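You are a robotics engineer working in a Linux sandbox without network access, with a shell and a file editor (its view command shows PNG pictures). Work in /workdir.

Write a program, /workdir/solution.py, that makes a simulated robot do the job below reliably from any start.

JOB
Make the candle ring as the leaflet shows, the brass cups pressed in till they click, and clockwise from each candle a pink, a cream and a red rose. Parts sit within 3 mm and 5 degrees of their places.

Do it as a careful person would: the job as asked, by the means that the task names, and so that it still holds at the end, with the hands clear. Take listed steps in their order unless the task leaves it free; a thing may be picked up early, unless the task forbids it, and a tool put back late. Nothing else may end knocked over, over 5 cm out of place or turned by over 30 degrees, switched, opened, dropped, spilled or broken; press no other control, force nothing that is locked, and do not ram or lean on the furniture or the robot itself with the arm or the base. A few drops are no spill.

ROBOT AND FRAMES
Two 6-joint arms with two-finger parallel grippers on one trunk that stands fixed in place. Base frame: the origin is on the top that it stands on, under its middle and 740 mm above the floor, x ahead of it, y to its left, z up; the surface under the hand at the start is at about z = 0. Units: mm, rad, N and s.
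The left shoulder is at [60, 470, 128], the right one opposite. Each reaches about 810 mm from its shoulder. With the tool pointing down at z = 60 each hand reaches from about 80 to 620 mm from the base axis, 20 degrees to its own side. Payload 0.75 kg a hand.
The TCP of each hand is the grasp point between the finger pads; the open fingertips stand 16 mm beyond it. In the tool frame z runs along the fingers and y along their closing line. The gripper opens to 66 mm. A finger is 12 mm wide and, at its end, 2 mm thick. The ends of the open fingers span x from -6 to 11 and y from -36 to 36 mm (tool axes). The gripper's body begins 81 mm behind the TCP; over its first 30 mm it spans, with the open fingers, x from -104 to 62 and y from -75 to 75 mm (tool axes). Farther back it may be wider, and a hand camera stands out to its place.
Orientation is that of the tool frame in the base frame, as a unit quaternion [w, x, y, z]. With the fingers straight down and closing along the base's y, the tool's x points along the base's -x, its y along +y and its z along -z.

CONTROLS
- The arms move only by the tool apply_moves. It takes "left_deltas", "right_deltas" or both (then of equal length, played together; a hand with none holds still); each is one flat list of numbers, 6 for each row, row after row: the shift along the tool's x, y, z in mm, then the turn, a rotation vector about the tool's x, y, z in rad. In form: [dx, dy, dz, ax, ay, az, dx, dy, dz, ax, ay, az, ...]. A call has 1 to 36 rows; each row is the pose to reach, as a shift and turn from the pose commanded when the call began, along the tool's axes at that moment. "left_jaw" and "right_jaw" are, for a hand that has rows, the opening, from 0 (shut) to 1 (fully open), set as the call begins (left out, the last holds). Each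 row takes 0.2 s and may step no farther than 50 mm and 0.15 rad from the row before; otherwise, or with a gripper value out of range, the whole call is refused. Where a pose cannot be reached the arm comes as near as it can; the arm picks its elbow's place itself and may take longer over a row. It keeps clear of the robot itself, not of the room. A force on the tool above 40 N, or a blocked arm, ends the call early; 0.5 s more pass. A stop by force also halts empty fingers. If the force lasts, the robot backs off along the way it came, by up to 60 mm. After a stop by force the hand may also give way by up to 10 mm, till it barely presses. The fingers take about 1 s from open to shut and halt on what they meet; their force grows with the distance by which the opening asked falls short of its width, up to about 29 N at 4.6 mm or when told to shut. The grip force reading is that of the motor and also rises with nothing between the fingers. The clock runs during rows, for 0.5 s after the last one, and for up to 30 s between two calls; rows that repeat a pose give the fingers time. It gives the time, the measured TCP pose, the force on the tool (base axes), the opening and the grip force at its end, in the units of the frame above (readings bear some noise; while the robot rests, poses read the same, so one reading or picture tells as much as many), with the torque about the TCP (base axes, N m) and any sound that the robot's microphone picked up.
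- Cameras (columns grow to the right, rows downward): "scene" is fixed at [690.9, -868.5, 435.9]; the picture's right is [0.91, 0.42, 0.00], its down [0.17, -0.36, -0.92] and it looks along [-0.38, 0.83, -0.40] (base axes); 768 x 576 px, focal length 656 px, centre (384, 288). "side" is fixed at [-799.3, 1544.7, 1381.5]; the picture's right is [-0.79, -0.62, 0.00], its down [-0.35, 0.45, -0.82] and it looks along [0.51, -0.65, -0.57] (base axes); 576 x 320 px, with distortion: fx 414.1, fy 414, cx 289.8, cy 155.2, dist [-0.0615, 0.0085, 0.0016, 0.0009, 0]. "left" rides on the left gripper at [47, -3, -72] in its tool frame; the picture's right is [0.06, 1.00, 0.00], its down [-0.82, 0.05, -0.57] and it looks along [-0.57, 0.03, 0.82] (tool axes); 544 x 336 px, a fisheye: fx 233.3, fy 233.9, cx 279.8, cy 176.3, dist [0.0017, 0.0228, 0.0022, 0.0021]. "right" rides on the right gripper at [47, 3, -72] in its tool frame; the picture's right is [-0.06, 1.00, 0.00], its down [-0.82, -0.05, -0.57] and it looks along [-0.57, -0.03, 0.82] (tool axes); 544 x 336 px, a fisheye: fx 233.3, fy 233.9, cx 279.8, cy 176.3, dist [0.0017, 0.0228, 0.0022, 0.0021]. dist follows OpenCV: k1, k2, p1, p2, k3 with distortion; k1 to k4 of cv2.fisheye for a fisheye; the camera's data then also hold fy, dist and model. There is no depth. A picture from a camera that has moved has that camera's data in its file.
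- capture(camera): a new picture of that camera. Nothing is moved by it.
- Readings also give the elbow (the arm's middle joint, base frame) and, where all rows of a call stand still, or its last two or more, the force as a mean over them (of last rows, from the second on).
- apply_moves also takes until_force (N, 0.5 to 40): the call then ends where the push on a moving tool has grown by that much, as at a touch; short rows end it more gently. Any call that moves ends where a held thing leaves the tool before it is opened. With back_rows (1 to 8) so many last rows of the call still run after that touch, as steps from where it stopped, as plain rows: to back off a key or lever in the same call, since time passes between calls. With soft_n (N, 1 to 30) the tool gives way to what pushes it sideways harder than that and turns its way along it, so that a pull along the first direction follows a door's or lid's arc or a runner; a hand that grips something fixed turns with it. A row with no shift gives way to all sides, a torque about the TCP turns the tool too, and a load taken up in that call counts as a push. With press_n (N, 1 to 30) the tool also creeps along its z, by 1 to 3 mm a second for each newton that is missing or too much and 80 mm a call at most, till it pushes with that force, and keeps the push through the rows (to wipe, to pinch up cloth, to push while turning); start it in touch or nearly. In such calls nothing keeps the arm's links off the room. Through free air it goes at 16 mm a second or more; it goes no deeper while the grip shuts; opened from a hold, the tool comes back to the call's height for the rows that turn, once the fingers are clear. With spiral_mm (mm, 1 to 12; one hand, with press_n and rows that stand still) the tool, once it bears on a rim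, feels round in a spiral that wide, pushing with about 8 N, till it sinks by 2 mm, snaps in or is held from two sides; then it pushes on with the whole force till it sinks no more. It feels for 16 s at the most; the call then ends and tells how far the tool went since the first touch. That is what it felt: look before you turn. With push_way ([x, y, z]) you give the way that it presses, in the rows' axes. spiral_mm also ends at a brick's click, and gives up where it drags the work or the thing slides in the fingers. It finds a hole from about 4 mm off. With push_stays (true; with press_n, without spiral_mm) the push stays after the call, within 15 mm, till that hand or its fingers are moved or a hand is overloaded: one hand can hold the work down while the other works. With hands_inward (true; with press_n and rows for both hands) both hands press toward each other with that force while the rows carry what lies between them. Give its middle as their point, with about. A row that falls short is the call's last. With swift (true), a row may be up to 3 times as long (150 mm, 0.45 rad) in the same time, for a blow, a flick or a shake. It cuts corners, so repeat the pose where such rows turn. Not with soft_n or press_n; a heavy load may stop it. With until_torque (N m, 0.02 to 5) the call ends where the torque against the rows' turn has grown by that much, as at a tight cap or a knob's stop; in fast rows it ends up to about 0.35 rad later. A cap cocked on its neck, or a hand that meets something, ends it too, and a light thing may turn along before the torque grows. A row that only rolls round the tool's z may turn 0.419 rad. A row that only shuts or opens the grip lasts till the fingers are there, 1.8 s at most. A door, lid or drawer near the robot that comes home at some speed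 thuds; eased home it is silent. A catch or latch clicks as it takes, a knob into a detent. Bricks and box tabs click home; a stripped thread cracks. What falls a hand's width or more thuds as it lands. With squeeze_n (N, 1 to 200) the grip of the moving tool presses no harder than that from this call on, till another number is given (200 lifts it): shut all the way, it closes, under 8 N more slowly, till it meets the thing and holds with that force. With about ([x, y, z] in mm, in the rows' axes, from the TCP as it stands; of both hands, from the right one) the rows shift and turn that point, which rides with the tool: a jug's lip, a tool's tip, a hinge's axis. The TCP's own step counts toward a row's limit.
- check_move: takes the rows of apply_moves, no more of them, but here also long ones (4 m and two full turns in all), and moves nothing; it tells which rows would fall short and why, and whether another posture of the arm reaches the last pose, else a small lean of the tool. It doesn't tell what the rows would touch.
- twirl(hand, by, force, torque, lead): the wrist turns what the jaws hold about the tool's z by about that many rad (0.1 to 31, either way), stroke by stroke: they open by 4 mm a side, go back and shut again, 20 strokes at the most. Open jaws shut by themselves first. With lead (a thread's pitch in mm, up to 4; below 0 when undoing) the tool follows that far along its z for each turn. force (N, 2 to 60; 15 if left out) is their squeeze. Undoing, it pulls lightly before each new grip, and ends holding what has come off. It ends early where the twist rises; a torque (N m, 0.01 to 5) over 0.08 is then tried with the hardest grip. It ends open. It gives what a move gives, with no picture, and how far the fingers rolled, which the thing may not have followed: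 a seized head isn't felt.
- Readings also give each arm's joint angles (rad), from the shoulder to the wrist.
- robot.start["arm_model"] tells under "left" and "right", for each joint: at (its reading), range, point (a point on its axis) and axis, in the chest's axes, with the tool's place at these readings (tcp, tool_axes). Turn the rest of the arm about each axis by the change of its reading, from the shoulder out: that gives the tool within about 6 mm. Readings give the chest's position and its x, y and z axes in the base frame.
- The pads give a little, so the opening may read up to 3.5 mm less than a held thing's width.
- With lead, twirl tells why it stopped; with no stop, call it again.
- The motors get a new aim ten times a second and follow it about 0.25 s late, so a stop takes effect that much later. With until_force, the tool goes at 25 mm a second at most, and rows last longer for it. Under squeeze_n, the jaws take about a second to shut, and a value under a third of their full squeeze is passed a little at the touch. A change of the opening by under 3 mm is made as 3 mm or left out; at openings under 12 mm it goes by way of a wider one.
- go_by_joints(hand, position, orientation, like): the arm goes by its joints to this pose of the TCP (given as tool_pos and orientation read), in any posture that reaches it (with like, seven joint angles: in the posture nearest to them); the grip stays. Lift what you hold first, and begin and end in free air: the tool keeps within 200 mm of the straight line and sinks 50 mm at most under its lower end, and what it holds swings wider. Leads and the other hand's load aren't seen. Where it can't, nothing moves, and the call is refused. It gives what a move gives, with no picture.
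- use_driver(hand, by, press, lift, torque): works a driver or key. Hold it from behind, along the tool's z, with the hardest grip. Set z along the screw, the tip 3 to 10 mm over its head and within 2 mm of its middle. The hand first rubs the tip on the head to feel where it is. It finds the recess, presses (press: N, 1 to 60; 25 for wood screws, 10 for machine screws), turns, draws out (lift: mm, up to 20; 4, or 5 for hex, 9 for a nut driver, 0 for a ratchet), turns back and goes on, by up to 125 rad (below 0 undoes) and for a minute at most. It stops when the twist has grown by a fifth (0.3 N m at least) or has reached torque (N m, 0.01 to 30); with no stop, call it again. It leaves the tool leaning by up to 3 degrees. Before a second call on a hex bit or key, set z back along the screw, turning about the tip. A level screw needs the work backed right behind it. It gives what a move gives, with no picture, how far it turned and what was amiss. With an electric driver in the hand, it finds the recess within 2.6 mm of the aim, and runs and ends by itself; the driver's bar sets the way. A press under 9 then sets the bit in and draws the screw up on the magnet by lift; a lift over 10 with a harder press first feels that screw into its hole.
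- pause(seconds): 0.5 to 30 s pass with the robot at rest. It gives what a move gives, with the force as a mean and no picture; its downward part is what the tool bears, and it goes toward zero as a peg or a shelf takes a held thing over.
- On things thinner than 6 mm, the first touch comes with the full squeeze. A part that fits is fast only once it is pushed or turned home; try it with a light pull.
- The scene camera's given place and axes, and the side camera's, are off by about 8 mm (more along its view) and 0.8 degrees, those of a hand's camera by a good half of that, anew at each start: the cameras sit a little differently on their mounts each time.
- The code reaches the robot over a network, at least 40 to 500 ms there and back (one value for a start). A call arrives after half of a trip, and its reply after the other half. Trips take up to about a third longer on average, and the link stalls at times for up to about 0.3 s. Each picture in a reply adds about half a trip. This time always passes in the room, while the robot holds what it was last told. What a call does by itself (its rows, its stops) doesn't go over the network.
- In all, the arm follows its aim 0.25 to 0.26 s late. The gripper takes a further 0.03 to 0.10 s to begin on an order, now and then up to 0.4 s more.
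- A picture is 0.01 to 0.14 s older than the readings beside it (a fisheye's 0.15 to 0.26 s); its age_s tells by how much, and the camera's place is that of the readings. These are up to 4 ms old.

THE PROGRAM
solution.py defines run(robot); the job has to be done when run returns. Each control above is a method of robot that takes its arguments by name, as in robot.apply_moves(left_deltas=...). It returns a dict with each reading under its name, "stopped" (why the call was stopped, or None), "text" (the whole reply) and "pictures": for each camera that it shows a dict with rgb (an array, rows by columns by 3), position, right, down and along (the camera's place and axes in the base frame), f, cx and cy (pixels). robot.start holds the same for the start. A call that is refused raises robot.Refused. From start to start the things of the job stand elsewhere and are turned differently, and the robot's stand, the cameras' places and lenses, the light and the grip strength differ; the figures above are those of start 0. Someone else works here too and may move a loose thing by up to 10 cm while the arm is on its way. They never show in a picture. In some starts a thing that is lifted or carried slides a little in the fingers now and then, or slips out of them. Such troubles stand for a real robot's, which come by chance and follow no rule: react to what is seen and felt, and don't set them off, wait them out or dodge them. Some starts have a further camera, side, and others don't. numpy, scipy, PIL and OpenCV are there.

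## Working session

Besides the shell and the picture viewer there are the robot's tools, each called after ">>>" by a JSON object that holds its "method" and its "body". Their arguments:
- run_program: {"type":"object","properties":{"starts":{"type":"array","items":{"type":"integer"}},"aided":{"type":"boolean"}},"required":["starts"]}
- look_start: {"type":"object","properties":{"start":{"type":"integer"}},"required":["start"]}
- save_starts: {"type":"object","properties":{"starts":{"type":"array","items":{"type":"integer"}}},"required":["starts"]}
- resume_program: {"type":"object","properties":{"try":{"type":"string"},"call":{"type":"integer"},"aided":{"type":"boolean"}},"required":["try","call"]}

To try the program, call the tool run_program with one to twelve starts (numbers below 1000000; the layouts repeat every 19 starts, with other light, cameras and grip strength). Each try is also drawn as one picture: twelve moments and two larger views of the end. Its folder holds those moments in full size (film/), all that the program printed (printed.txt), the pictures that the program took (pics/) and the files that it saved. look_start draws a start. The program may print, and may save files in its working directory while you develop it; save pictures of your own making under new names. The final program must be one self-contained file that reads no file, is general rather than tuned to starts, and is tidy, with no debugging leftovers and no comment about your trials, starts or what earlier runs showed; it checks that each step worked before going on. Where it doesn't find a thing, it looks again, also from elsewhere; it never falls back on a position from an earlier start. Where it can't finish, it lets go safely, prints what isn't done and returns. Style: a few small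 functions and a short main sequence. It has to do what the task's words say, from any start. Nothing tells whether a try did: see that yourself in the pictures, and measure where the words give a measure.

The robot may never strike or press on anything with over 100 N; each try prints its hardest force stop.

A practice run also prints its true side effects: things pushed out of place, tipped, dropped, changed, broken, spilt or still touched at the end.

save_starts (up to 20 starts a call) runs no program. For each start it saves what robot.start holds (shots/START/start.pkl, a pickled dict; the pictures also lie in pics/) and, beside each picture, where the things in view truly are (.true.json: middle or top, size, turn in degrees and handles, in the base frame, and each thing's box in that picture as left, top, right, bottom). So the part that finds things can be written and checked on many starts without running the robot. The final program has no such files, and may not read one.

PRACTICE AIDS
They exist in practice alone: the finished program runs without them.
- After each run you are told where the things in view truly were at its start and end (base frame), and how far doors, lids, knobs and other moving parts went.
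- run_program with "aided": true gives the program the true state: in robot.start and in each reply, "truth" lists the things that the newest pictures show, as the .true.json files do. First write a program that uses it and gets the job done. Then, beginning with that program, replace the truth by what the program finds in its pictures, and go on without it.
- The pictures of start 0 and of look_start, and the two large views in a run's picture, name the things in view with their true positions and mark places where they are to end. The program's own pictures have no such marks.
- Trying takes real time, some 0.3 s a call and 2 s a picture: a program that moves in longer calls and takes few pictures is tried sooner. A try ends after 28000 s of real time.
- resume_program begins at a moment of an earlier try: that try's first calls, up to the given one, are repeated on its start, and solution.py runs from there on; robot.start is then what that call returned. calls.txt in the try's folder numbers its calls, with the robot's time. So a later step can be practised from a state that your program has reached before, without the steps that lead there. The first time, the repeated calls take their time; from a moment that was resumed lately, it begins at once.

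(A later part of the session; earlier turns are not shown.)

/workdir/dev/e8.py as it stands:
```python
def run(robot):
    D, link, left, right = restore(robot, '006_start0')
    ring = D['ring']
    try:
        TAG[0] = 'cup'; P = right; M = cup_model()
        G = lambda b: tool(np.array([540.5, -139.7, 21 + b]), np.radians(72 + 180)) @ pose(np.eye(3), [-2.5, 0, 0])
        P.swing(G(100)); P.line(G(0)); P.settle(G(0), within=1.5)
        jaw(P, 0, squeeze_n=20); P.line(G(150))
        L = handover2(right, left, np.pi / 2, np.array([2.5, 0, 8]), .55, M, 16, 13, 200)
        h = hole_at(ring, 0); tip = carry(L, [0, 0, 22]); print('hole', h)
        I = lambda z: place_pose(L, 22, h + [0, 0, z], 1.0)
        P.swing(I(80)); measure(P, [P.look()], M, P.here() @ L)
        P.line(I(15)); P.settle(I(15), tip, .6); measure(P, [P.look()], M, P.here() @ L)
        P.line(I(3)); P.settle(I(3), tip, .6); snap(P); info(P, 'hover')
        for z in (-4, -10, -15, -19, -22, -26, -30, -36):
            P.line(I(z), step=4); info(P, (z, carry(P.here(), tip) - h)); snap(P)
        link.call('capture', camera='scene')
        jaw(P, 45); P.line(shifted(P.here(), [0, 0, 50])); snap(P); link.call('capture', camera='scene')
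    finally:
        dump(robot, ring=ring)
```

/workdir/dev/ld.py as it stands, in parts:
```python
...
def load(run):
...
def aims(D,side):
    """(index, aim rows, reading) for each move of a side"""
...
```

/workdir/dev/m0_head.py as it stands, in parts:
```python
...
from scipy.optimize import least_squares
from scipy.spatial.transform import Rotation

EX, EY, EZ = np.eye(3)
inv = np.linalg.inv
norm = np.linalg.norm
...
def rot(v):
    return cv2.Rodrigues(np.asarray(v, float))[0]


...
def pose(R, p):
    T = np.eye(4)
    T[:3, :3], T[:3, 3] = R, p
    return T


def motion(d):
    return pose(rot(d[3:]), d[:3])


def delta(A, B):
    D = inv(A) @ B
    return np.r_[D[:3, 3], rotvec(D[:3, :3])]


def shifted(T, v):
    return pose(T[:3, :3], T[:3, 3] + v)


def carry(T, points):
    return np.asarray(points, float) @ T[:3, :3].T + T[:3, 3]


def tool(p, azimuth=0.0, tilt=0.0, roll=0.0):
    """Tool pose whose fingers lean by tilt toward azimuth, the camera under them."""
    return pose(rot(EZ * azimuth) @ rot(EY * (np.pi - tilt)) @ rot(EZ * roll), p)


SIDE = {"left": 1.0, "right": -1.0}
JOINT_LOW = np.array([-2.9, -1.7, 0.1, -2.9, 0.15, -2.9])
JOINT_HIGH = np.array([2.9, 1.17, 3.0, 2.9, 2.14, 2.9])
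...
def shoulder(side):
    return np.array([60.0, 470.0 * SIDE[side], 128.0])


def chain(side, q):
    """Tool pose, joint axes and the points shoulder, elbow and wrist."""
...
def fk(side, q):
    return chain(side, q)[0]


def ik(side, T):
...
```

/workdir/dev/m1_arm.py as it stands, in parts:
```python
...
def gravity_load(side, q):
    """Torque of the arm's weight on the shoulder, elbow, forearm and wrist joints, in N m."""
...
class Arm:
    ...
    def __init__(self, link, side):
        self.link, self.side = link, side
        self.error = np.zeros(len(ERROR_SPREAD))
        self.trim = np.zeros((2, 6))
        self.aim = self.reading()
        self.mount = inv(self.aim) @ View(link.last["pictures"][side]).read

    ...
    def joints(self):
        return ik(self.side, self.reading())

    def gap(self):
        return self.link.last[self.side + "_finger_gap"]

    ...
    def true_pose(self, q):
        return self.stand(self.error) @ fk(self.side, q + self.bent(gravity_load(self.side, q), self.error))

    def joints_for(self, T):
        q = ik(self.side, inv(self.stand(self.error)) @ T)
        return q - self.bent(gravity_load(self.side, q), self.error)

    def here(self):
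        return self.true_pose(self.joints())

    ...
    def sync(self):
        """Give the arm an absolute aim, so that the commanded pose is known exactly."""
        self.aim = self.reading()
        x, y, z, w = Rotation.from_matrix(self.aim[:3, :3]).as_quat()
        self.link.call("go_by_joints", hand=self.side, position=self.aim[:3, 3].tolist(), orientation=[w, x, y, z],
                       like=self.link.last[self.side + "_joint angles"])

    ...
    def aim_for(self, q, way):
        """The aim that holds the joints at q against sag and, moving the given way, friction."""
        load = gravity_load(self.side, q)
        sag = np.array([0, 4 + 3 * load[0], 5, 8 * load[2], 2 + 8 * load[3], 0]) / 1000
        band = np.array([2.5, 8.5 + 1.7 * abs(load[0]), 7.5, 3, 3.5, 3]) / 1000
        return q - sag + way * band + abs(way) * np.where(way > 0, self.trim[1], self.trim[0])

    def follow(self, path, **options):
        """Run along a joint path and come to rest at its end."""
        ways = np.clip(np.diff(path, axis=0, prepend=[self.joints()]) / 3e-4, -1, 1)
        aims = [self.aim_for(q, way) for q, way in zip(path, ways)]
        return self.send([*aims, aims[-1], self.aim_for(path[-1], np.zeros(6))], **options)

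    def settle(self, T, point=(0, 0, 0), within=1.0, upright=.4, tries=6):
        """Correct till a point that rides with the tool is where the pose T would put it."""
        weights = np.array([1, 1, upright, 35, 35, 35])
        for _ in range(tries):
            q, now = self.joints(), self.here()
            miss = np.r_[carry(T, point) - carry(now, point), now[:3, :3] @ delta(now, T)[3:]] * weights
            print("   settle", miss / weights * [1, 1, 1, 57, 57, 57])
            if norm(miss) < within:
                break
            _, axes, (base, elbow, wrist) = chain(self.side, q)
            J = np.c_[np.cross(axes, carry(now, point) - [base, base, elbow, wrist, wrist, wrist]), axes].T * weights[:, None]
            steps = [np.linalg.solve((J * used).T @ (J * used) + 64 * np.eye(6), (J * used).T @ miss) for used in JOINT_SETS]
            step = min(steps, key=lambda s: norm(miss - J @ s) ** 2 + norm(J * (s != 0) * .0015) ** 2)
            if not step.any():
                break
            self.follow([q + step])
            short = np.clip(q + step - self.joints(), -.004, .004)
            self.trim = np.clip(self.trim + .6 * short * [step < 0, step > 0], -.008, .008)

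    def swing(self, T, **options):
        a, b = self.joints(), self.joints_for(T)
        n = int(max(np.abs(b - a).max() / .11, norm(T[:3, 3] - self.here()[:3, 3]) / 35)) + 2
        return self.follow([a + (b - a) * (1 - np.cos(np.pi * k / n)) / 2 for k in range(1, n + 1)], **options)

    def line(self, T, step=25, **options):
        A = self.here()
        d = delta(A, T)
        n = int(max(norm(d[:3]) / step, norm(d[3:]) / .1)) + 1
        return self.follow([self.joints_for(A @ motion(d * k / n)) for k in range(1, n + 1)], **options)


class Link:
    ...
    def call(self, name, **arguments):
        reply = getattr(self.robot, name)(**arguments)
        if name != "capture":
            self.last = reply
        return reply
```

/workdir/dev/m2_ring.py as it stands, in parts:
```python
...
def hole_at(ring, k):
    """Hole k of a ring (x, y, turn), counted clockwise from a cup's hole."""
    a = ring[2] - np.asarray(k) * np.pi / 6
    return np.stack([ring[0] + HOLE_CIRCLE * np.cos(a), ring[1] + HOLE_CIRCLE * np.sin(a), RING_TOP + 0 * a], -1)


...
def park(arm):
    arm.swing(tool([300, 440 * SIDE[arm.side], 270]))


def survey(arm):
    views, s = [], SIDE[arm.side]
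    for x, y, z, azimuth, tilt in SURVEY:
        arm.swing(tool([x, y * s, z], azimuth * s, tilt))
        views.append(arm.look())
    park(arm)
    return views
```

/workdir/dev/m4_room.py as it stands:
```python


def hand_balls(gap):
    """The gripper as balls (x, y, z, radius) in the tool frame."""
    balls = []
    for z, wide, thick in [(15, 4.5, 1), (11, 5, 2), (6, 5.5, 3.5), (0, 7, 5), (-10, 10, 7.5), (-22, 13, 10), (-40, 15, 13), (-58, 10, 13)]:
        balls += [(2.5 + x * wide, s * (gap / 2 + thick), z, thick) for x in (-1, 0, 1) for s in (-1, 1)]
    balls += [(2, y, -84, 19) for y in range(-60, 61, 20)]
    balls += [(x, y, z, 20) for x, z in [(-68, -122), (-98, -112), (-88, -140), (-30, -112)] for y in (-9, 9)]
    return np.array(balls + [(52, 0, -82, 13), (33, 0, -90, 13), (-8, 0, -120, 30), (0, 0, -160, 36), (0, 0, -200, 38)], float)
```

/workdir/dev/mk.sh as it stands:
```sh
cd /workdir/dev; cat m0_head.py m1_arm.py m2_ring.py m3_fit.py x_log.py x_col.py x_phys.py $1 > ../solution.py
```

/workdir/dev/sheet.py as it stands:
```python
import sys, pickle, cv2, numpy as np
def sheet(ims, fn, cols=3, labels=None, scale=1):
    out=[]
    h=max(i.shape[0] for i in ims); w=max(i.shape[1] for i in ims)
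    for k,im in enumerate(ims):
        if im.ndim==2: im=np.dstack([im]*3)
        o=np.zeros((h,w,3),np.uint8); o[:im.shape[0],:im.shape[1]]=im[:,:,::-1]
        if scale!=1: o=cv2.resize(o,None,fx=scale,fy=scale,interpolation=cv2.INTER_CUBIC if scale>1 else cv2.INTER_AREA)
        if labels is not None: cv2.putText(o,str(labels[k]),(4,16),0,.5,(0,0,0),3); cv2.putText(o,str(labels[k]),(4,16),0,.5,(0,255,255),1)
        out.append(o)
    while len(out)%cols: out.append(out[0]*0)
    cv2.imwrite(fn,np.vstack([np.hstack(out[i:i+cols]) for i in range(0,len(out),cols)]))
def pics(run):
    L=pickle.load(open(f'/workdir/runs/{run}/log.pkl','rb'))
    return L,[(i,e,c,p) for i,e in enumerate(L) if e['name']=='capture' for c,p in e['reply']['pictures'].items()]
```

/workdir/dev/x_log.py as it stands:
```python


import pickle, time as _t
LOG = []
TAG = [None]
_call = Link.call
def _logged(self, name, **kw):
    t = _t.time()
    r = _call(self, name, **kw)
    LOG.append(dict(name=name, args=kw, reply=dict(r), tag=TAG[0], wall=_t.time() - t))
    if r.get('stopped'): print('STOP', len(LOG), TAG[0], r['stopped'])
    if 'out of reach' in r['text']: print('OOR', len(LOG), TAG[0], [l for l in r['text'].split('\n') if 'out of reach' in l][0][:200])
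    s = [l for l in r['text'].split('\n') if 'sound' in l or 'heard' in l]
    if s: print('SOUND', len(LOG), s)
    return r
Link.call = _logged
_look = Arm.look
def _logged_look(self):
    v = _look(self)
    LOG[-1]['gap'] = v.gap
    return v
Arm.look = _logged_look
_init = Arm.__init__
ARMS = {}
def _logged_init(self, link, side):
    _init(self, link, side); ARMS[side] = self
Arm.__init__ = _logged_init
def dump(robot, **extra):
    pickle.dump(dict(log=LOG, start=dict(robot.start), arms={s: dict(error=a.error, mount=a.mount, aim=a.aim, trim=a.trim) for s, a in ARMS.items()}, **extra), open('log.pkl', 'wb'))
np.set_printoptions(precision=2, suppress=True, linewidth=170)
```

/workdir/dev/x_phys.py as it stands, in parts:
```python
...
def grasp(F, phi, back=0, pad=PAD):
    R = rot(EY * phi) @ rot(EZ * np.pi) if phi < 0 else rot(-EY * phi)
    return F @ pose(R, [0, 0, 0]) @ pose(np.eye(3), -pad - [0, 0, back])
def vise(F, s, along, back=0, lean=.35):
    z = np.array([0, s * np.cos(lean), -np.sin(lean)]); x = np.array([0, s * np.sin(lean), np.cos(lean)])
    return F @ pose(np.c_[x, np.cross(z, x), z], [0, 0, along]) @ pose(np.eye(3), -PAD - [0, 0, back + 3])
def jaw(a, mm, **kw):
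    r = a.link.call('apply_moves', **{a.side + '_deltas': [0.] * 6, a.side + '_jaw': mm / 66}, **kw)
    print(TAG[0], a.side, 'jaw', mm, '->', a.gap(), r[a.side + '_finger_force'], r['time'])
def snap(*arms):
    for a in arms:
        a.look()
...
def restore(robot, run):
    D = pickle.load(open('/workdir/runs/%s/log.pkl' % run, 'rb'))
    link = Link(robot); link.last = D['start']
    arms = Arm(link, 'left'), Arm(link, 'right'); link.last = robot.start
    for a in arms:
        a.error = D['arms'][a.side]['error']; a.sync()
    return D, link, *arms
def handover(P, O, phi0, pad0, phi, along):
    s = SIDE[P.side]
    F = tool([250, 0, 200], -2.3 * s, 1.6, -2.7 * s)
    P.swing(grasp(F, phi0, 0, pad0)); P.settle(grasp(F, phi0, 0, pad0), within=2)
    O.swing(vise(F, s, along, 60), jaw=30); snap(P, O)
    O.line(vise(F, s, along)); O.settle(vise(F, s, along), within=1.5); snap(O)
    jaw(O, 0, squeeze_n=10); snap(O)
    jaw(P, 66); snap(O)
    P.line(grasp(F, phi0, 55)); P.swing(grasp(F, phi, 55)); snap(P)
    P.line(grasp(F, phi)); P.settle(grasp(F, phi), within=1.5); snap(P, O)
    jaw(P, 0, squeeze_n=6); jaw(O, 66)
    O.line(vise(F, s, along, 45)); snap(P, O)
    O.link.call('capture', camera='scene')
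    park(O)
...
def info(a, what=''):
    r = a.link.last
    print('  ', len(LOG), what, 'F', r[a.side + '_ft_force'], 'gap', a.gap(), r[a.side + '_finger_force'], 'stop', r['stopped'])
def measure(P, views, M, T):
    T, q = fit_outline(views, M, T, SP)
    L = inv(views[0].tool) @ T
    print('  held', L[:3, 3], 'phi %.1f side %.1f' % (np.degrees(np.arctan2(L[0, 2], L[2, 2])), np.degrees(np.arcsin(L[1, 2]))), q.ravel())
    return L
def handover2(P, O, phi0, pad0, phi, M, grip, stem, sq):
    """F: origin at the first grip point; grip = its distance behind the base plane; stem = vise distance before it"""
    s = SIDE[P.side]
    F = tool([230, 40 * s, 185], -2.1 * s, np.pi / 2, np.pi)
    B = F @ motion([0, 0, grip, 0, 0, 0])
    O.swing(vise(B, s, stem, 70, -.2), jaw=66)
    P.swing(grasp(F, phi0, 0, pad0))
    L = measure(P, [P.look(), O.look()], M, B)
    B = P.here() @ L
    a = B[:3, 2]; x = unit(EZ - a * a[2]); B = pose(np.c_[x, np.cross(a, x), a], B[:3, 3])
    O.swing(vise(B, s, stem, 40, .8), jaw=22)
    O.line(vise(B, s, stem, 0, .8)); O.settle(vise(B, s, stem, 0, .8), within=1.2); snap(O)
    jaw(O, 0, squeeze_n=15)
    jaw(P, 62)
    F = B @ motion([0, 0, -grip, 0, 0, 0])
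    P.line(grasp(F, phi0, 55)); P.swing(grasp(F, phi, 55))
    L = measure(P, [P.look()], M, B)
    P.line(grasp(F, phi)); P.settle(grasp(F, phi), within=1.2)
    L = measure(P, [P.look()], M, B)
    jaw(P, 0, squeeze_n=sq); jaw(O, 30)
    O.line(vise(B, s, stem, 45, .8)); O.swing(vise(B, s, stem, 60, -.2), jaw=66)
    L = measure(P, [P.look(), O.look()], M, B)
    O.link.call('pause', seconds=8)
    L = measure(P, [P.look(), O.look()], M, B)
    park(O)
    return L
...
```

View /workdir/runs/009_start0/film.png

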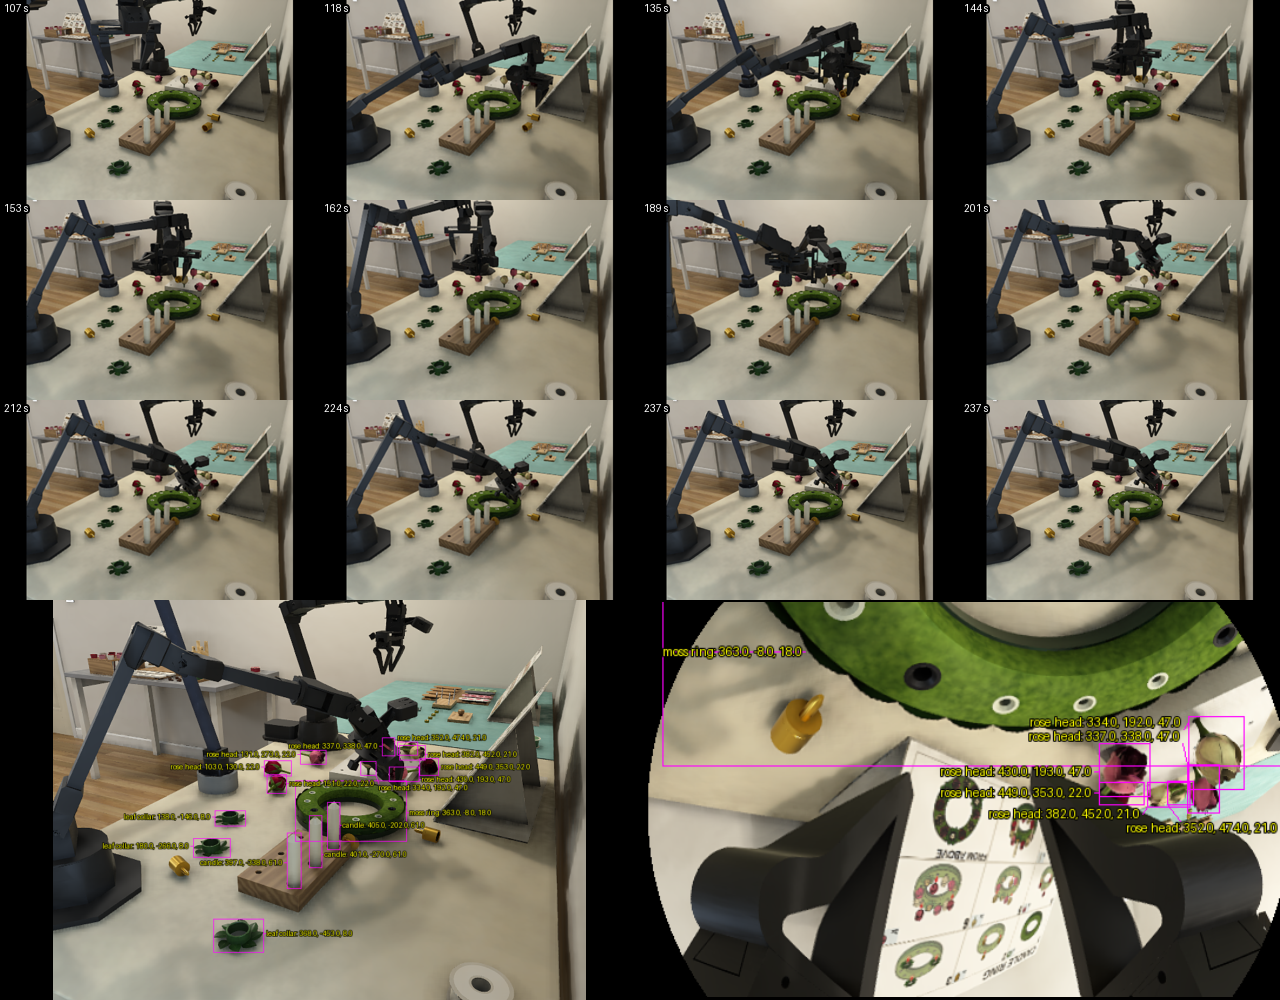

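```bash
cd /workdir/dev
cat > t.py <<'E'
from ld import *
D=load('009_start0'); s='right'; a=D['arm'][s]
prev=None
for i,rows,rd in aims(D,s):
    q=ik(s,rd)
    if i>42:
        push=ik(s,rows[-2 if len(rows)>1 else -1]); rest=ik(s,rows[-1])
        print(i,len(rows),'moved',((q-prev)*1000).round(0),'push-q',((push-q)*1000).round(0),'rest-q',((rest-q)*1000).round(0))
    prev=q
print(q, gravity_load(s,q), a.trim*1000)
E
python t.py; cat e4.py | head -40
```

```text
43 5 moved [   0.   48.  142.   32. -185.  -35.] push-q [ -4.   1.  -3.  11.  -7. -10.] rest-q [ -1. -20. -17.   3.  -2.  -5.]
44 3 moved [ -0.   0.  -3.   3. -14.  -4.] push-q [  0. -27.  -2.  -2.  -8.   4.] rest-q [  0. -27.  -2.  -2.  -3.   4.]
45 3 moved [ -1.  -1.   3.   4.   4. -12.] push-q [  1. -25.  -8.  -4.   1.   4.] rest-q [  1. -25.  -8.  -4.  -3.   8.]
47 3 moved [  1.  17.  13.  -0. -22.   5.] push-q [ 1. -2.  2. 11. -5. -1.] rest-q [ -1. -24. -12.   3.  -1.  -4.]
48 3 moved [ -1.   0.  -0.  10.  -6. -11.] push-q [  1. -27.  -5.   1.  -8.   5.] rest-q [  1. -27.  -5.  -7.  -5.   7.]
50 4 moved [-0. 12.  9.  5. -9. -8.] push-q [  3.  -5.   3. -11.  -8.  13.] rest-q [  1. -27. -12.  -8.  -5.  10.]
52 3 moved [  0.   7.   8.  -2. -18.   1.] push-q [ 3. -4.  3. -5. -6.  7.] rest-q [  1. -26. -12.  -2.  -2.   4.]
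54 3 moved [  1.   7.  -2.   2. -15.   0.] push-q [  3.  -4. -12.   5.  -3.   3.] rest-q [  0. -27.  -4.  -1.   0.  -0.]
56 4 moved [-0.  5. 10.  4. -2. -4.] push-q [  1.  -4.   5.   4. -11.   2.] rest-q [  0. -26. -10.  -2.  -8.   1.]
58 3 moved [  0.   3.  -1.  -1. -15.  -2.] push-q [  3.  -3. -13.   0.  -3.   1.] rest-q [  0. -25.  -6.   1.  -0.   1.]
60 4 moved [ -3.   8.   9.  15.  -4. -17.] push-q [ 4. -6.  4. -5. -9. 14.] rest-q [  4. -28. -10. -11.  -6.  14.]
62 3 moved [  3.   4.  -3. -11.  -8.  10.] push-q [  3.  -4. -10.  -1. -10.   3.] rest-q [  1. -26.  -3.   2.  -7.  -0.]
64 4 moved [  1.   2.  18.  11. -21.  -8.] push-q [ 3.  3.  0.  2. -4.  3.] rest-q [  0. -20. -15.  -4.  -1.   2.]
67 1 moved [ 4. -6. -2.  5. -3. -8.] push-q [ -4. -14. -13. -10.   3.  11.] rest-q [ -4. -14. -13. -10.   3.  11.]
68 5 moved [ -0. -69. -56. -34. 125.  40.] push-q [ -0. -43. -22.  -4.   3.   6.] rest-q [ -0. -22. -15.  -1.  -2.   3.]
[ 0.84  0.53  1.35  0.17  0.64 -0.08] [ 7.44  3.44 -0.06  0.42] [[0.   0.   0.   0.   0.31 3.65]
 [0.   0.64 7.2  2.88 1.53 0.  ]]
def run(robot):
    link = Link(robot)
    left, right = Arm(link, 'left'), Arm(link, 'right')
    rec = []
    try:
        for a in (left, right):
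            park(a); a.sync()
        for a in (left, right):
            s = SIDE[a.side]
            for c, az, tilt in (([280, 400 * s, 240], -.3 * s, -.1), ([300, 150 * s, 220], -2 * s, .4), ([400, -60 * s, 220], -1 * s, .6)):
                T = tool(c, az, tilt); a.swing(T); q = a.joints_for(T)
                for k in (-.03, -.06, -.06, -.06, -.03, 0, .03, .06, .06, .06, .05, .04, .03, .02, .01, 0, -.01, -.02, -.03):
                    a.send([q + k * np.array([1, 1, -1, 1, 1, 1])] * 2)
                    rec.append((a.side, link.last['time'], q + k * np.array([1, 1, -1, 1, 1, 1]), a.joints(), link.last[a.side + '_ft_force'], link.last[a.side + '_moment']))
            park(a)
    finally:
        dump(robot, rec=rec)
```

```bash
cd /workdir/dev; python - <<'E'
s=open('m1_arm.py').read()
s=s.replace("        self.trim = np.zeros((2, 6))\n","        self.load = np.zeros((0, 4))\n")
s=s.replace("return q - sag + way * band + abs(way) * np.where(way > 0, self.trim[1], self.trim[0])","return q - sag + way * band")
s=s.replace("def follow(self, path, **options):","def follow(self, path, extra=0, **options):")
s=s.replace("aims = [self.aim_for(q, way) for q, way in zip(path, ways)]","aims = [self.aim_for(q, way) + extra for q, way in zip(path, ways)]")
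s=s.replace("        weights = np.array([1, 1, upright, 35, 35, 35])\n","        weights, trim = np.array([1, 1, upright, 35, 35, 35]), np.zeros((2, 6))\n")
s=s.replace("""            self.follow([q + step])
            short = np.clip(q + step - self.joints(), -.004, .004)
            self.trim = np.clip(self.trim + .6 * short * [step < 0, step > 0], -.008, .008)
""","""            ways = np.array([step < 0, step > 0])
            self.follow([q + step], extra=(trim * ways).sum(0))
            trim += .7 * ways * np.clip(q + step - self.joints(), -.004, .004)
""")
a=s.index('    def swing'); b=s.index('    def line')
s=s[:a]+'''    def swing(self, *stops, **options):
        """Go by the joints through the given joint positions."""
        path = [self.joints()]
        for a, b in zip([path[0], *stops], stops):
            n = int(max(np.abs(b - a).max() / .13, norm((fk(self.side, a) - fk(self.side, b))[:3, 3]) / 40)) + 2
            path += [a + (b - a) * (1 - np.cos(np.pi * k / n)) / 2 for k in range(1, n + 1)]
        return self.follow(path[1:], **options)

    def grip(self, gap, **options):
        """Set the jaw and wait till the fingers have stopped."""
        for _ in range(4):
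            before = self.gap()
            self.link.call("apply_moves", **{self.side + "_deltas": [0.0] * 6, self.side + "_jaw": gap / 66}, **options)
            if abs(self.gap() - gap) < 1.5 or abs(self.gap() - before) < 1:
                break
        return self.gap()

'''+s[b:]
open('m1_arm.py','w').write(s)
s=open('m2_ring.py').read()
s=s.replace("arm.swing(tool([300, 440 * SIDE[arm.side], 270]))","arm.swing(arm.joints_for(tool([300, 440 * SIDE[arm.side], 270])))").replace("arm.swing(tool([x, y * s, z], azimuth * s, tilt))","arm.swing(arm.joints_for(tool([x, y * s, z], azimuth * s, tilt)))")
open('m2_ring.py','w').write(s)
s=open('x_log.py').read().replace(", trim=a.trim","")
open('x_log.py','w').write(s)
E
cat >> m4_room.py <<'E'


def arm_balls(arm, joints, gap):
    """Balls round the hand, its load and the arm's links, for each set of joint angles."""
    hand, t = np.r_[hand_balls(gap), arm.load], np.linspace(0, 1, 8)[1:-1, None]
    balls = []
    for q in joints:
        _, _, (base, elbow, wrist) = chain(arm.side, q)
        links = np.r_[base + (elbow - base) * t[3:], [elbow], elbow + (wrist - elbow) * t]
        balls.append(np.r_[np.c_[carry(arm.true_pose(q), hand[:, :3]), hand[:, 3]], np.c_[links, np.full(len(links), 36)]])
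    return np.array(balls)


def solid(T, low, high, radius=0, half=(0, 0), hollow=0):
    """A box, cylinder or ring that reaches from low to high along the z of T."""
    return inv(T @ motion([0, 0, (low + high) / 2, 0, 0, 0])), (*half, (high - low) / 2, hollow, radius)


def spot(x, y, turn=0.0):
    return pose(rot(EZ * turn), [x, y, 0])


def clearance(balls, solids):
    """Distance of each ball from the nearest solid."""
    nearest = np.full(balls.shape[:-1], 999.0)
    for frame, (hx, hy, hz, hollow, radius) in solids:
        p = abs(carry(frame, balls[..., :3]))
        across = abs(np.hypot(np.maximum(p[..., 0] - hx, 0), np.maximum(p[..., 1] - hy, 0)) - hollow) - radius
        up = p[..., 2] - hz
        nearest = np.minimum(nearest, np.where((across > 0) & (up > 0), np.hypot(across, up), np.maximum(across, up)))
    return nearest - balls[..., 3]


def room_to_move(arm, joints, gap, solids):
    """Least distance of the arm from the solids and from the other arm, for each set of joint angles."""
    balls = arm_balls(arm, joints, gap)
    other = arm_balls(arm.other, [arm.other.joints()], arm.other.gap())[0]
    apart = cdist(balls.reshape(-1, 4)[:, :3], other[:, :3]) - other[:, 3]
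    return np.minimum(clearance(balls, solids), apart.min(1).reshape(balls.shape[:2]) - balls[..., 3]).min(1)


def travel(arm, T, solids, jaw=None):
    """Go to the pose T by a way that touches nothing."""
    start, end = arm.joints(), arm.joints_for(T)
    gap = max(arm.gap(), jaw or 0)
    ends = room_to_move(arm, [start, end], gap, solids)
    random = np.random.default_rng(0)

    def least_room(stops):
        path = np.concatenate([np.linspace(a, b, int(abs(b - a).max() / .06) + 3) for a, b in zip([start, *stops], stops)])
        wanted = np.minimum(ends[0] + 20 * norm(path - start, axis=1), ends[1] + 20 * norm(path - end, axis=1)) - 2
        return (room_to_move(arm, path, gap, solids) - np.minimum(wanted, 20)).min()

    ways = [[end]]
    for k in range(80):
        lift = np.array([0, -1, .3, 0, 0, 0]) * (.1 + k * .008)
        shares = [(.5,), (0, 1), (0,), (1,)][k % 4]
        vias = [start + (end - start) * s + lift + random.normal(size=6) * k * .004 for s in shares]
        ways.append([*np.clip(vias, JOINT_LOW, JOINT_HIGH), end])
    rooms = []
    for stops in ways:
        rooms.append(least_room(stops))
        if rooms[-1] >= 0:
            break
    print("   travel", arm.side, ends, len(rooms), max(rooms))
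    return arm.swing(*ways[np.argmax(rooms)], jaw=jaw)
E
sed -i 's/^from scipy.spatial.transform/from scipy.spatial.distance import cdist\nfrom scipy.spatial.transform/' m0_head.py
sed -i 's/m3_fit.py/m3_fit.py m4_room.py/' mk.sh
python - <<'E'
s=open('/workdir/dev/x_phys.py').read()
s=s.replace("    return D, link, *arms","    arms[0].other, arms[1].other = arms[::-1]\n    return D, link, *arms")
s=s.replace("""    r = a.link.call('apply_moves', **{a.side + '_deltas': [0.] * 6, a.side + '_jaw': mm / 66}, **kw)""","    a.grip(mm, **kw); r = a.link.last")
a=s.index('def handover(P'); b=s.index('SP = ')
s=s[:a]+'''ROOM = [solid(spot(0, 0), -50, 0, 3000), solid(spot(0, 0), 0, 300, 50), solid(spot(357, -5), 0, 36, 26, hollow=94), solid(spot(401, -270), 0, 116, 10, (4, 68)),
        solid(spot(335, 265), 0, 90, 0, (100, 100)), solid(spot(60, 470), 0, 170, 70), solid(spot(60, -470), 0, 170, 70),
        solid(pose(rot(EY * .55), [540, 190, 0]), 0, 350, 0, (3, 215))]
def go(a, T, jaw=None): return travel(a, T, ROOM, jaw)
def home(a): go(a, tool([300, 400 * SIDE[a.side], 250]))
'''+s[b:]
s=s.replace("""    O.swing(vise(B, s, stem, 70, -.2), jaw=66)
    P.swing(grasp(F, phi0, 0, pad0))
""","""    go(P, grasp(F, phi0, 0, pad0))
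    go(O, vise(B, s, stem + 10, 75, 0), jaw=66)
""").replace("O.swing(vise(B, s, stem, 40, .8), jaw=22)","go(O, vise(B, s, stem, 40, .8), jaw=22)").replace("P.swing(grasp(F, phi, 55))","go(P, grasp(F, phi, 55))").replace("O.swing(vise(B, s, stem, 60, -.2), jaw=66)","go(O, vise(B, s, stem + 10, 60, 0), jaw=66)").replace("    park(O)\n    return L","    home(O)\n    return L")
open('/workdir/dev/x_phys.py','w').write(s)
s=open('/workdir/dev/e8.py').read()
s=s.replace("P.swing(","go(P, ")
s=s.replace("    finally:","""        home(right)
        TAG[0] = 'probe'
        for r in (130, 150, 170, 190, 210, 240):
            for tilt in (0, -.3):
                out = ''
                for roll in (-2.4, -1.6, -.8, 0, .8, 1.6, 2.4):
                    T = tool([60 + r * .7, -470 + r * .714, 21], .795, tilt, roll)
                    t = link.robot.check_move(right_deltas=delta(right.aim, T).tolist())['text']
                    out += ' ok' if 'body' not in t and 'short' not in t else ' B' if 'body' in t else ' s'
                print(r, tilt, out, ik('right', T)[1:5])
        print(t)
    finally:""")
open('/workdir/dev/e8.py','w').write(s)
E
sh mk.sh e8.py
```

```text
(no output)
```

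>>> {"method": "resume_program", "body": {"try": "006_start0", "call": 54}}

```text
start 0: the program ran to its end; ended at 258 s after 149 calls; force stops 0; side effects: none; picture: runs/010_start0/film.png
truly, at the start (base frame, mm): moss ring middle [355.0, -5.0, 18.0], turned -90.0 degrees; leaf collar middle [138.0, -146.0, 8.0], turned -147.0 degrees; candle middle [405.0, -202.0, 61.0], turned -93.0 degrees; leaf collar middle [180.0, -266.0, 8.0], turned 177.0 degrees; candle middle [401.0, -270.0, 61.0], turned -93.0 degrees; leaf collar middle [368.0, -453.0, 8.0], turned 136.0 degrees; candle middle [397.0, -338.0, 61.0], turned -93.0 degrees; rose head middle [151.0, 22.0, 22.0], turned -173.0 degrees; rose head middle [382.0, 452.0, 21.0], turned 74.0 degrees; rose head middle [430.0, 193.0, 47.0], turned -39.0 degrees; rose head middle [103.0, 130.0, 22.0], turned -104.0 degrees; rose head middle [352.0, 474.0, 21.0], turned -66.0 degrees; rose head middle [337.0, 338.0, 47.0], turned -95.0 degrees; rose head middle [449.0, 353.0, 22.0], turned 35.0 degrees; rose head middle [334.0, 192.0, 47.0], turned 47.0 degrees; rose head middle [131.0, 273.0, 22.0], turned 78.0 degrees
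truly, at the end (base frame, mm): moss ring middle [358.0, -3.0, 18.0], turned -89.0 degrees; leaf collar middle [138.0, -146.0, 8.0], turned -147.0 degrees; candle middle [405.0, -202.0, 61.0], turned -93.0 degrees; leaf collar middle [180.0, -266.0, 8.0], turned 177.0 degrees; candle middle [401.0, -270.0, 61.0], turned -93.0 degrees; leaf collar middle [368.0, -453.0, 8.0], turned 136.0 degrees; candle middle [397.0, -338.0, 61.0], turned -93.0 degrees; rose head middle [151.0, 22.0, 22.0], turned -173.0 degrees; rose head middle [382.0, 452.0, 21.0], turned 74.0 degrees; rose head middle [430.0, 193.0, 47.0], turned -39.0 degrees; rose head middle [103.0, 130.0, 22.0], turned -104.0 degrees; rose head middle [352.0, 474.0, 21.0], turned -66.0 degrees; rose head middle [337.0, 338.0, 47.0], turned -95.0 degrees; rose head middle [449.0, 353.0, 22.0], turned 35.0 degrees; rose head middle [334.0, 192.0, 47.0], turned 47.0 degrees; rose head middle [131.0, 273.0, 22.0], turned 78.0 degrees
 left jaw 0 -> 6.8 24.3 149.9
cup right jaw 62 -> 61.9 0.0 152.2
   travel right [35.65 64.02] 1 2.36184081390115
  held [13.72 -1.81 70.14] phi 30.7 side 0.9 [0.87 0.  ]
   settle [-0.9   0.19 -0.79  0.02  0.11  0.09]
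  held [11.49 -0.85 17.18] phi 29.6 side -0.0 [0.88 0.  ]
cup right jaw 0 -> 25.9 28.9 163.5
cup left jaw 30 -> 29.6 0.1 164.9
   travel left [40.83 46.04] 2 1.3129134832188285
  held [ 9.24  0.94 18.72] phi 30.9 side -1.2 [0.58 0.44 0.42 0.79]
  held [ 9.14  0.98 18.75] phi 31.5 side -1.3 [0.58 0.44 0.48 0.78]
   travel left [46.54 94.68] 1 26.540564176842686
hole [452.53  -5.99  36.  ]
   travel right [71.45 64.14] 1 38.787532413486616
  held [10.57  0.61 17.19] phi 30.3 side 0.5 [0.73 0.47]
   settle [-1.22 -0.78 -1.8  -0.11  0.08  0.2 ]
   settle [-0.12 -0.91 -0.1  -0.15 -0.03  0.01]
   settle [-0.17 -0.63 -0.1  -0.05  0.02  0.04]
   settle [-0.28 -0.39  0.01  0.    0.05 -0.16]
  held [10.63  0.69 17.08] phi 28.7 side 0.2 [0.68 0.45]
   settle [ 0.21  0.37 -0.92 -0.09  0.15 -0.11]
   43 hover F [2.7, 1.8, 0.4] gap 25.9 28.8 stop None
   44 (-4, array([-1.32, -0.7 , -5.38])) F [-0.3, 0.0, -0.1] gap 25.9 29.4 stop None
   46 (-10, array([ 0.62,  0.75, -7.17])) F [0.2, 1.4, -0.5] gap 25.9 29.1 stop None
   48 (-15, array([ 0.88,  1.99, -9.36])) F [3.5, 3.8, 3.4] gap 25.9 29.2 stop None
   50 (-19, array([  0.34,   2.26, -12.85])) F [0.3, 0.7, 2.5] gap 25.9 29.0 stop None
   52 (-22, array([  0.28,   2.14, -15.25])) F [-3.3, -2.2, -0.1] gap 25.9 29.2 stop None
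   54 (-26, array([  1.04,   3.48, -16.04])) F [-1.9, -1.5, 2.0] gap 25.9 28.8 stop None
   56 (-30, array([  2.1 ,   4.61, -16.82])) F [-1.5, -0.9, 5.5] gap 25.9 29.2 stop None
   58 (-36, array([  2.72,   5.63, -17.29])) F [0.2, 0.5, 8.7] gap 25.9 28.9 stop None
cup right jaw 45 -> 44.9 0.0 222.0
   travel right [57.69 94.26] 1 37.6911072622315
130 0  s B B B B B B [-0.51  2.8  -0.    0.85]
130 -0.3  s B B ok B B B [-0.24  2.64  0.    1.04]
150 0  s B B ok B B B [-0.42  2.75 -0.    0.82]
150 -0.3  s ok ok ok B ok ok [-0.17  2.58  0.    1.04]
170 0  s ok ok ok ok ok ok [-0.34  2.69 -0.    0.8 ]
170 -0.3  s ok ok ok ok ok ok [-0.11  2.51  0.    1.04]
190 0  s ok ok ok ok ok ok [-0.27  2.62 -0.    0.78]
190 -0.3  s ok ok ok ok ok ok [-0.05  2.44  0.    1.05]
210 0  s ok ok ok ok ok ok [-0.2   2.56 -0.    0.78]
210 -0.3  s ok ok ok ok ok ok [0.   2.37 0.   1.07]
240 0  s ok ok ok ok ok ok [-0.11  2.46 -0.    0.79]
240 -0.3  s ok ok ok ok ok ok [0.09 2.26 0.   1.1 ]
every row is in reach
```

```bash
cd /workdir/dev; head -14 ../runs/010_start0/printed.txt; cat > t.py <<'E'
from ld import *
D=load('010_start0'); V=D['V']
ims=[];lab=[]
for i in V:
    if i>36: ims.append(V[i].rgb[40:230,200:360]); lab.append(i)
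for i,e in enumerate(D['log']):
    if e['name']=='capture' and e['args']['camera']=='scene':
        ims.append(cv2.resize(e['reply']['pictures']['scene']['rgb'][235:330,440:520],None,fx=2,fy=2,interpolation=cv2.INTER_CUBIC)); lab.append(i)
sheet(ims,'../v/a.png',5,lab,scale=1.7)
E
python t.py
```

```text
   travel right [94.03 60.66] 1 37.14077732109993
   settle [-0.18 -0.58  0.66  0.13 -0.05  0.15]
cup right jaw 0 -> 25.9 18.2 124.0
   travel right [58.05 73.31] 1 37.141512069099065
   travel left [93.86 32.32] 1 12.322346881293754
  held [15.31  0.69  9.31] phi 87.2 side 0.1 [0.62 0.49 0.45 0.77]
   travel left [33.6  22.42] 43 0.09781925379990497
   settle [-0.13 -1.38  0.56 -0.04  0.02  0.05]
   settle [ 0.15  0.01  1.76 -0.33 -0.17  0.42]
cup left jaw 0 -> 6.8 24.3 149.9
cup right jaw 62 -> 61.9 0.0 152.2
   travel right [35.65 64.02] 1 2.36184081390115
  held [13.72 -1.81 70.14] phi 30.7 side 0.9 [0.87 0.  ]
   settle [-0.9   0.19 -0.79  0.02  0.11  0.09]
```

View /workdir/v/a.png

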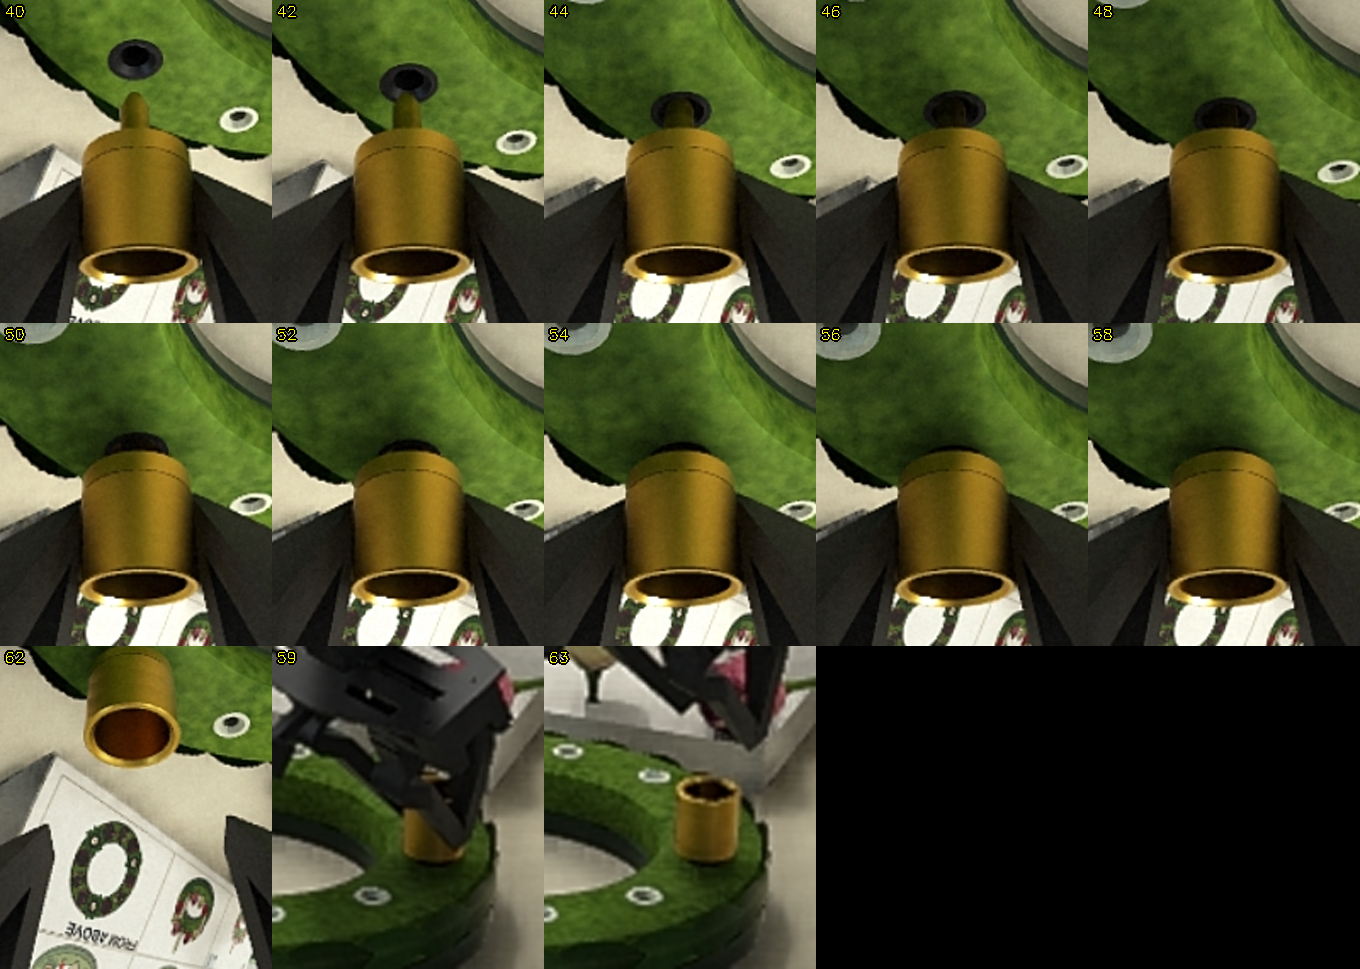

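```bash
cd /workdir/dev; rm ../v/a.png
cat > t.py <<'E'
from ld import *
X=[];Y=[];G=[]
for run in ('010_start0','009_start0','008_start0','004_start0'):
  D=load(run)
  for s in SIDE:
    for i,rows,rd in aims(D,s):
        r=D['log'][i]['reply']
        if r['stopped'] or 'out of reach' in r['text'] or i<4: continue
        q=np.delete(r[s+'_joint angles'],2); T,axes,(b,e,w)=chain(s,q)
        if q[4]<.5: continue
        F=np.array(r[s+'_ft_force']);M=np.array(r[s+'_moment'])
        tau=np.cross(axes,(T[:3,3]-[b,b,e,w,w,w])/1000)@F+axes@M
        X.append(ik(s,rows[-1])-q);Y.append(tau);G.append(np.r_[0,gravity_load(s,q),0])
X,Y,G=map(np.array,(X,Y,G))
for j in range(6):
    A=np.c_[-Y[:,j],G[:,j],np.ones(len(X))]
    c=np.linalg.lstsq(A,X[:,j]*1000,rcond=None)[0]
    print(j,'mrad per Nm, per load, const',c,'res',np.std(A@c-X[:,j]*1000),'of',np.std(X[:,j]*1000), 'tau sd',np.std(Y[:,j]), np.polyfit(X[:,j],-Y[:,j],1))
E
python t.py
```

```text
0 mrad per Nm, per load, const [-4.5   0.   -1.58] res 7.149194234658626 of 7.375133182469164 tau sd 0.40250763930897865 [-13.41  -0.01]
1 mrad per Nm, per load, const [ 1.93 -2.77 -2.56] res 5.89394995397526 of 7.899478249565541 tau sd 0.9019311294207016 [21.57  0.42]
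2 mrad per Nm, per load, const [  1.     1.09 -10.66] res 7.057641393162989 of 7.184037177468787 tau sd 1.303966876554824 [33.15  0.49]
3 mrad per Nm, per load, const [  0.49 -13.86  -0.37] res 2.3751683058157314 of 3.353102280665009 tau sd 0.14704228216101062 [-0.53 -0.02]
4 mrad per Nm, per load, const [ 0.77  6.5  -2.47] res 6.418311473456736 of 6.659849369698555 tau sd 0.7696675226955463 [10.36  0.2 ]
5 mrad per Nm, per load, const [0.7  0.   2.19] res 5.014770881886018 of 5.014808037164682 tau sd 0.027753502652517865 [0.02 0.  ]
```

```bash
cd /workdir/dev; sed -n '96,110p' ../runs/010_start0/calls.txt; cat > t.py <<'E'
from ld import *
D=load('010_start0'); s='right'
for i,rows,rd in aims(D,s):
    if 40<i<60:
        r=D['log'][i]['reply']; q=ik(s,rd); T,axes,(b,e,w)=chain(s,q)
        F=np.array(r[s+'_ft_force']);M=np.array(r[s+'_moment'])
        tau=np.cross(axes,(T[:3,3]-[b,b,e,w,w,w])/1000)@F+axes@M
        print(i,r['time'],((ik(s,rows[-1])-q)*1000).round(),tau)
print(np.cross(axes,(T[:3,3]-[b,b,e,w,w,w])/1000)@-EZ)
E
python t.py
cat > e9.py <<'E'
def run(robot):
    D, link, left, right = restore(robot, '006_start0')
    ring = D['ring']; P = right; h = hole_at(ring, 0); tip = np.array([10.6, .7, 17.1]) + 22 * np.array([.49, 0, .87])
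    try:
        info(P, carry(P.here(), tip) - h)
        for f in (8, 15, 22, 30):
            way = P.aim[:3, :3].T @ -EZ
            r = link.call('apply_moves', right_deltas=[0.] * 6 * 12, press_n=f, push_way=way.tolist(), push_stays=True)
            info(P, (f, carry(P.here(), tip) - h)); snap(P); print(r['time'], r['text'].split('chest axes')[1][50:])
        r = link.call('pause', seconds=1); info(P)
        P.sync(); info(P, carry(P.here(), tip) - h)
        jaw(P, 45); P.line(shifted(P.here(), [0, 0, 50])); snap(P); link.call('capture', camera='scene')
    finally:
        dump(robot, ring=ring)
E
sh mk.sh e9.py
```

```text
96 200.5 s apply_moves
97 200.9 s capture
98 202.7 s apply_moves
99 203.0 s capture
100 204.8 s apply_moves
101 205.2 s capture
102 206.9 s apply_moves
103 207.3 s capture
104 209.3 s apply_moves
105 209.6 s capture
106 211.6 s apply_moves
107 211.9 s capture
108 214.1 s apply_moves
109 214.4 s capture
110 216.6 s apply_moves
41 200.5 [  0. -23. -10.  -1.  -1.   3.] [-0.54 -0.22 -0.82 -0.13 -0.43 -0.02]
43 202.7 [ -0. -25. -13.  -3.  -1.   6.] [ 0.13  0.13  0.15 -0.04  0.1  -0.02]
45 204.8 [ -1. -22.  -7.   6.   1.  -6.] [ 0.45  0.14 -0.22  0.1  -0.23 -0.  ]
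47 206.9 [ -1. -19.  -5.   2.   1.  -3.] [-0.13 -2.04 -2.41  0.14 -0.92  0.06]
49 209.3 [ -2. -17.  -7.  -2.   2.   0.] [ 0.16 -1.31 -0.92  0.1  -0.13  0.02]
51 211.6 [ -2. -16.  -5.   0.  -2.   1.] [ 0.66  0.09  0.88  0.02  0.47 -0.05]
53 214.1 [ -3. -13.  -2.   3.  -1.  -5.] [ 0.3  -1.08 -0.13  0.03  0.18 -0.02]
55 216.6 [-2. -8. -4. -2.  6. -3.] [ 0.35 -3.24 -1.68  0.19 -0.29  0.03]
57 219.3 [-2.  0. -3. -5.  5. -1.] [ 0.16 -5.15 -3.34  0.11 -0.83 -0.05]
[ 0.    0.61  0.39 -0.02  0.11 -0.  ]
```

>>> {"method": "resume_program", "body": {"try": "010_start0", "call": 106}}

```text
start 0: the program ran to its end; ended at 237 s after 16 calls; force stops 0; side effects: none; picture: runs/011_start0/film.png
truly, at the start (base frame, mm): moss ring middle [355.0, -5.0, 18.0], turned -90.0 degrees; leaf collar middle [138.0, -146.0, 8.0], turned -147.0 degrees; candle middle [405.0, -202.0, 61.0], turned -93.0 degrees; leaf collar middle [180.0, -266.0, 8.0], turned 177.0 degrees; candle middle [401.0, -270.0, 61.0], turned -93.0 degrees; leaf collar middle [368.0, -453.0, 8.0], turned 136.0 degrees; candle middle [397.0, -338.0, 61.0], turned -93.0 degrees; rose head middle [151.0, 22.0, 22.0], turned -173.0 degrees; rose head middle [382.0, 452.0, 21.0], turned 74.0 degrees; rose head middle [430.0, 193.0, 47.0], turned -39.0 degrees; rose head middle [103.0, 130.0, 22.0], turned -104.0 degrees; rose head middle [352.0, 474.0, 21.0], turned -66.0 degrees; rose head middle [337.0, 338.0, 47.0], turned -95.0 degrees; rose head middle [449.0, 353.0, 22.0], turned 35.0 degrees; rose head middle [334.0, 192.0, 47.0], turned 47.0 degrees; rose head middle [131.0, 273.0, 22.0], turned 78.0 degrees
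truly, at the end (base frame, mm): moss ring middle [368.0, 5.0, 18.0], turned -86.0 degrees; leaf collar middle [138.0, -146.0, 8.0], turned -147.0 degrees; candle middle [405.0, -202.0, 61.0], turned -93.0 degrees; leaf collar middle [180.0, -266.0, 8.0], turned 177.0 degrees; candle middle [401.0, -270.0, 61.0], turned -93.0 degrees; leaf collar middle [368.0, -453.0, 8.0], turned 136.0 degrees; candle middle [397.0, -338.0, 61.0], turned -93.0 degrees; rose head middle [151.0, 22.0, 22.0], turned -173.0 degrees; rose head middle [382.0, 452.0, 21.0], turned 74.0 degrees; rose head middle [430.0, 193.0, 47.0], turned -39.0 degrees; rose head middle [103.0, 130.0, 22.0], turned -104.0 degrees; rose head middle [352.0, 474.0, 21.0], turned -66.0 degrees; rose head middle [337.0, 338.0, 47.0], turned -95.0 degrees; rose head middle [449.0, 353.0, 22.0], turned 35.0 degrees; rose head middle [334.0, 192.0, 47.0], turned 47.0 degrees; rose head middle [131.0, 273.0, 22.0], turned 78.0 degrees
   2 [ -0.2    1.65 -12.88] F [-0.9, -1.1, 6.4] gap 25.7 28.7 stop None
   3 (8, array([  0.62,   2.7 , -13.77])) F [-0.8, -0.2, 10.2] gap 25.7 29.0 stop None
216.8 0.0, 1.0]]
SOUND 5 ['heard: snap']
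   5 (15, array([  2.58,   5.77, -20.15])) F [0.0, 0.6, 17.1] gap 25.7 29.0 stop None
220.6 0.0, 1.0]]
heard: snap
   7 (22, array([  6.33,  11.23, -21.48])) F [-4.1, -3.1, 25.1] gap 25.7 29.1 stop None
224.3 0.0, 1.0]]
   9 (30, array([ 11.47,  17.85, -23.3 ])) F [-8.4, -8.0, 32.6] gap 25.9 28.8 stop None
228.1 0.0, 1.0]]
   11  F [-6.8, -6.5, 34.6] gap 25.9 29.3 stop None
   12 [ 12.09  18.48 -23.89] F [-2.3, -3.2, 9.5] gap 25.9 29.1 stop None
None right jaw 45 -> 44.9 0.0 233.6
```

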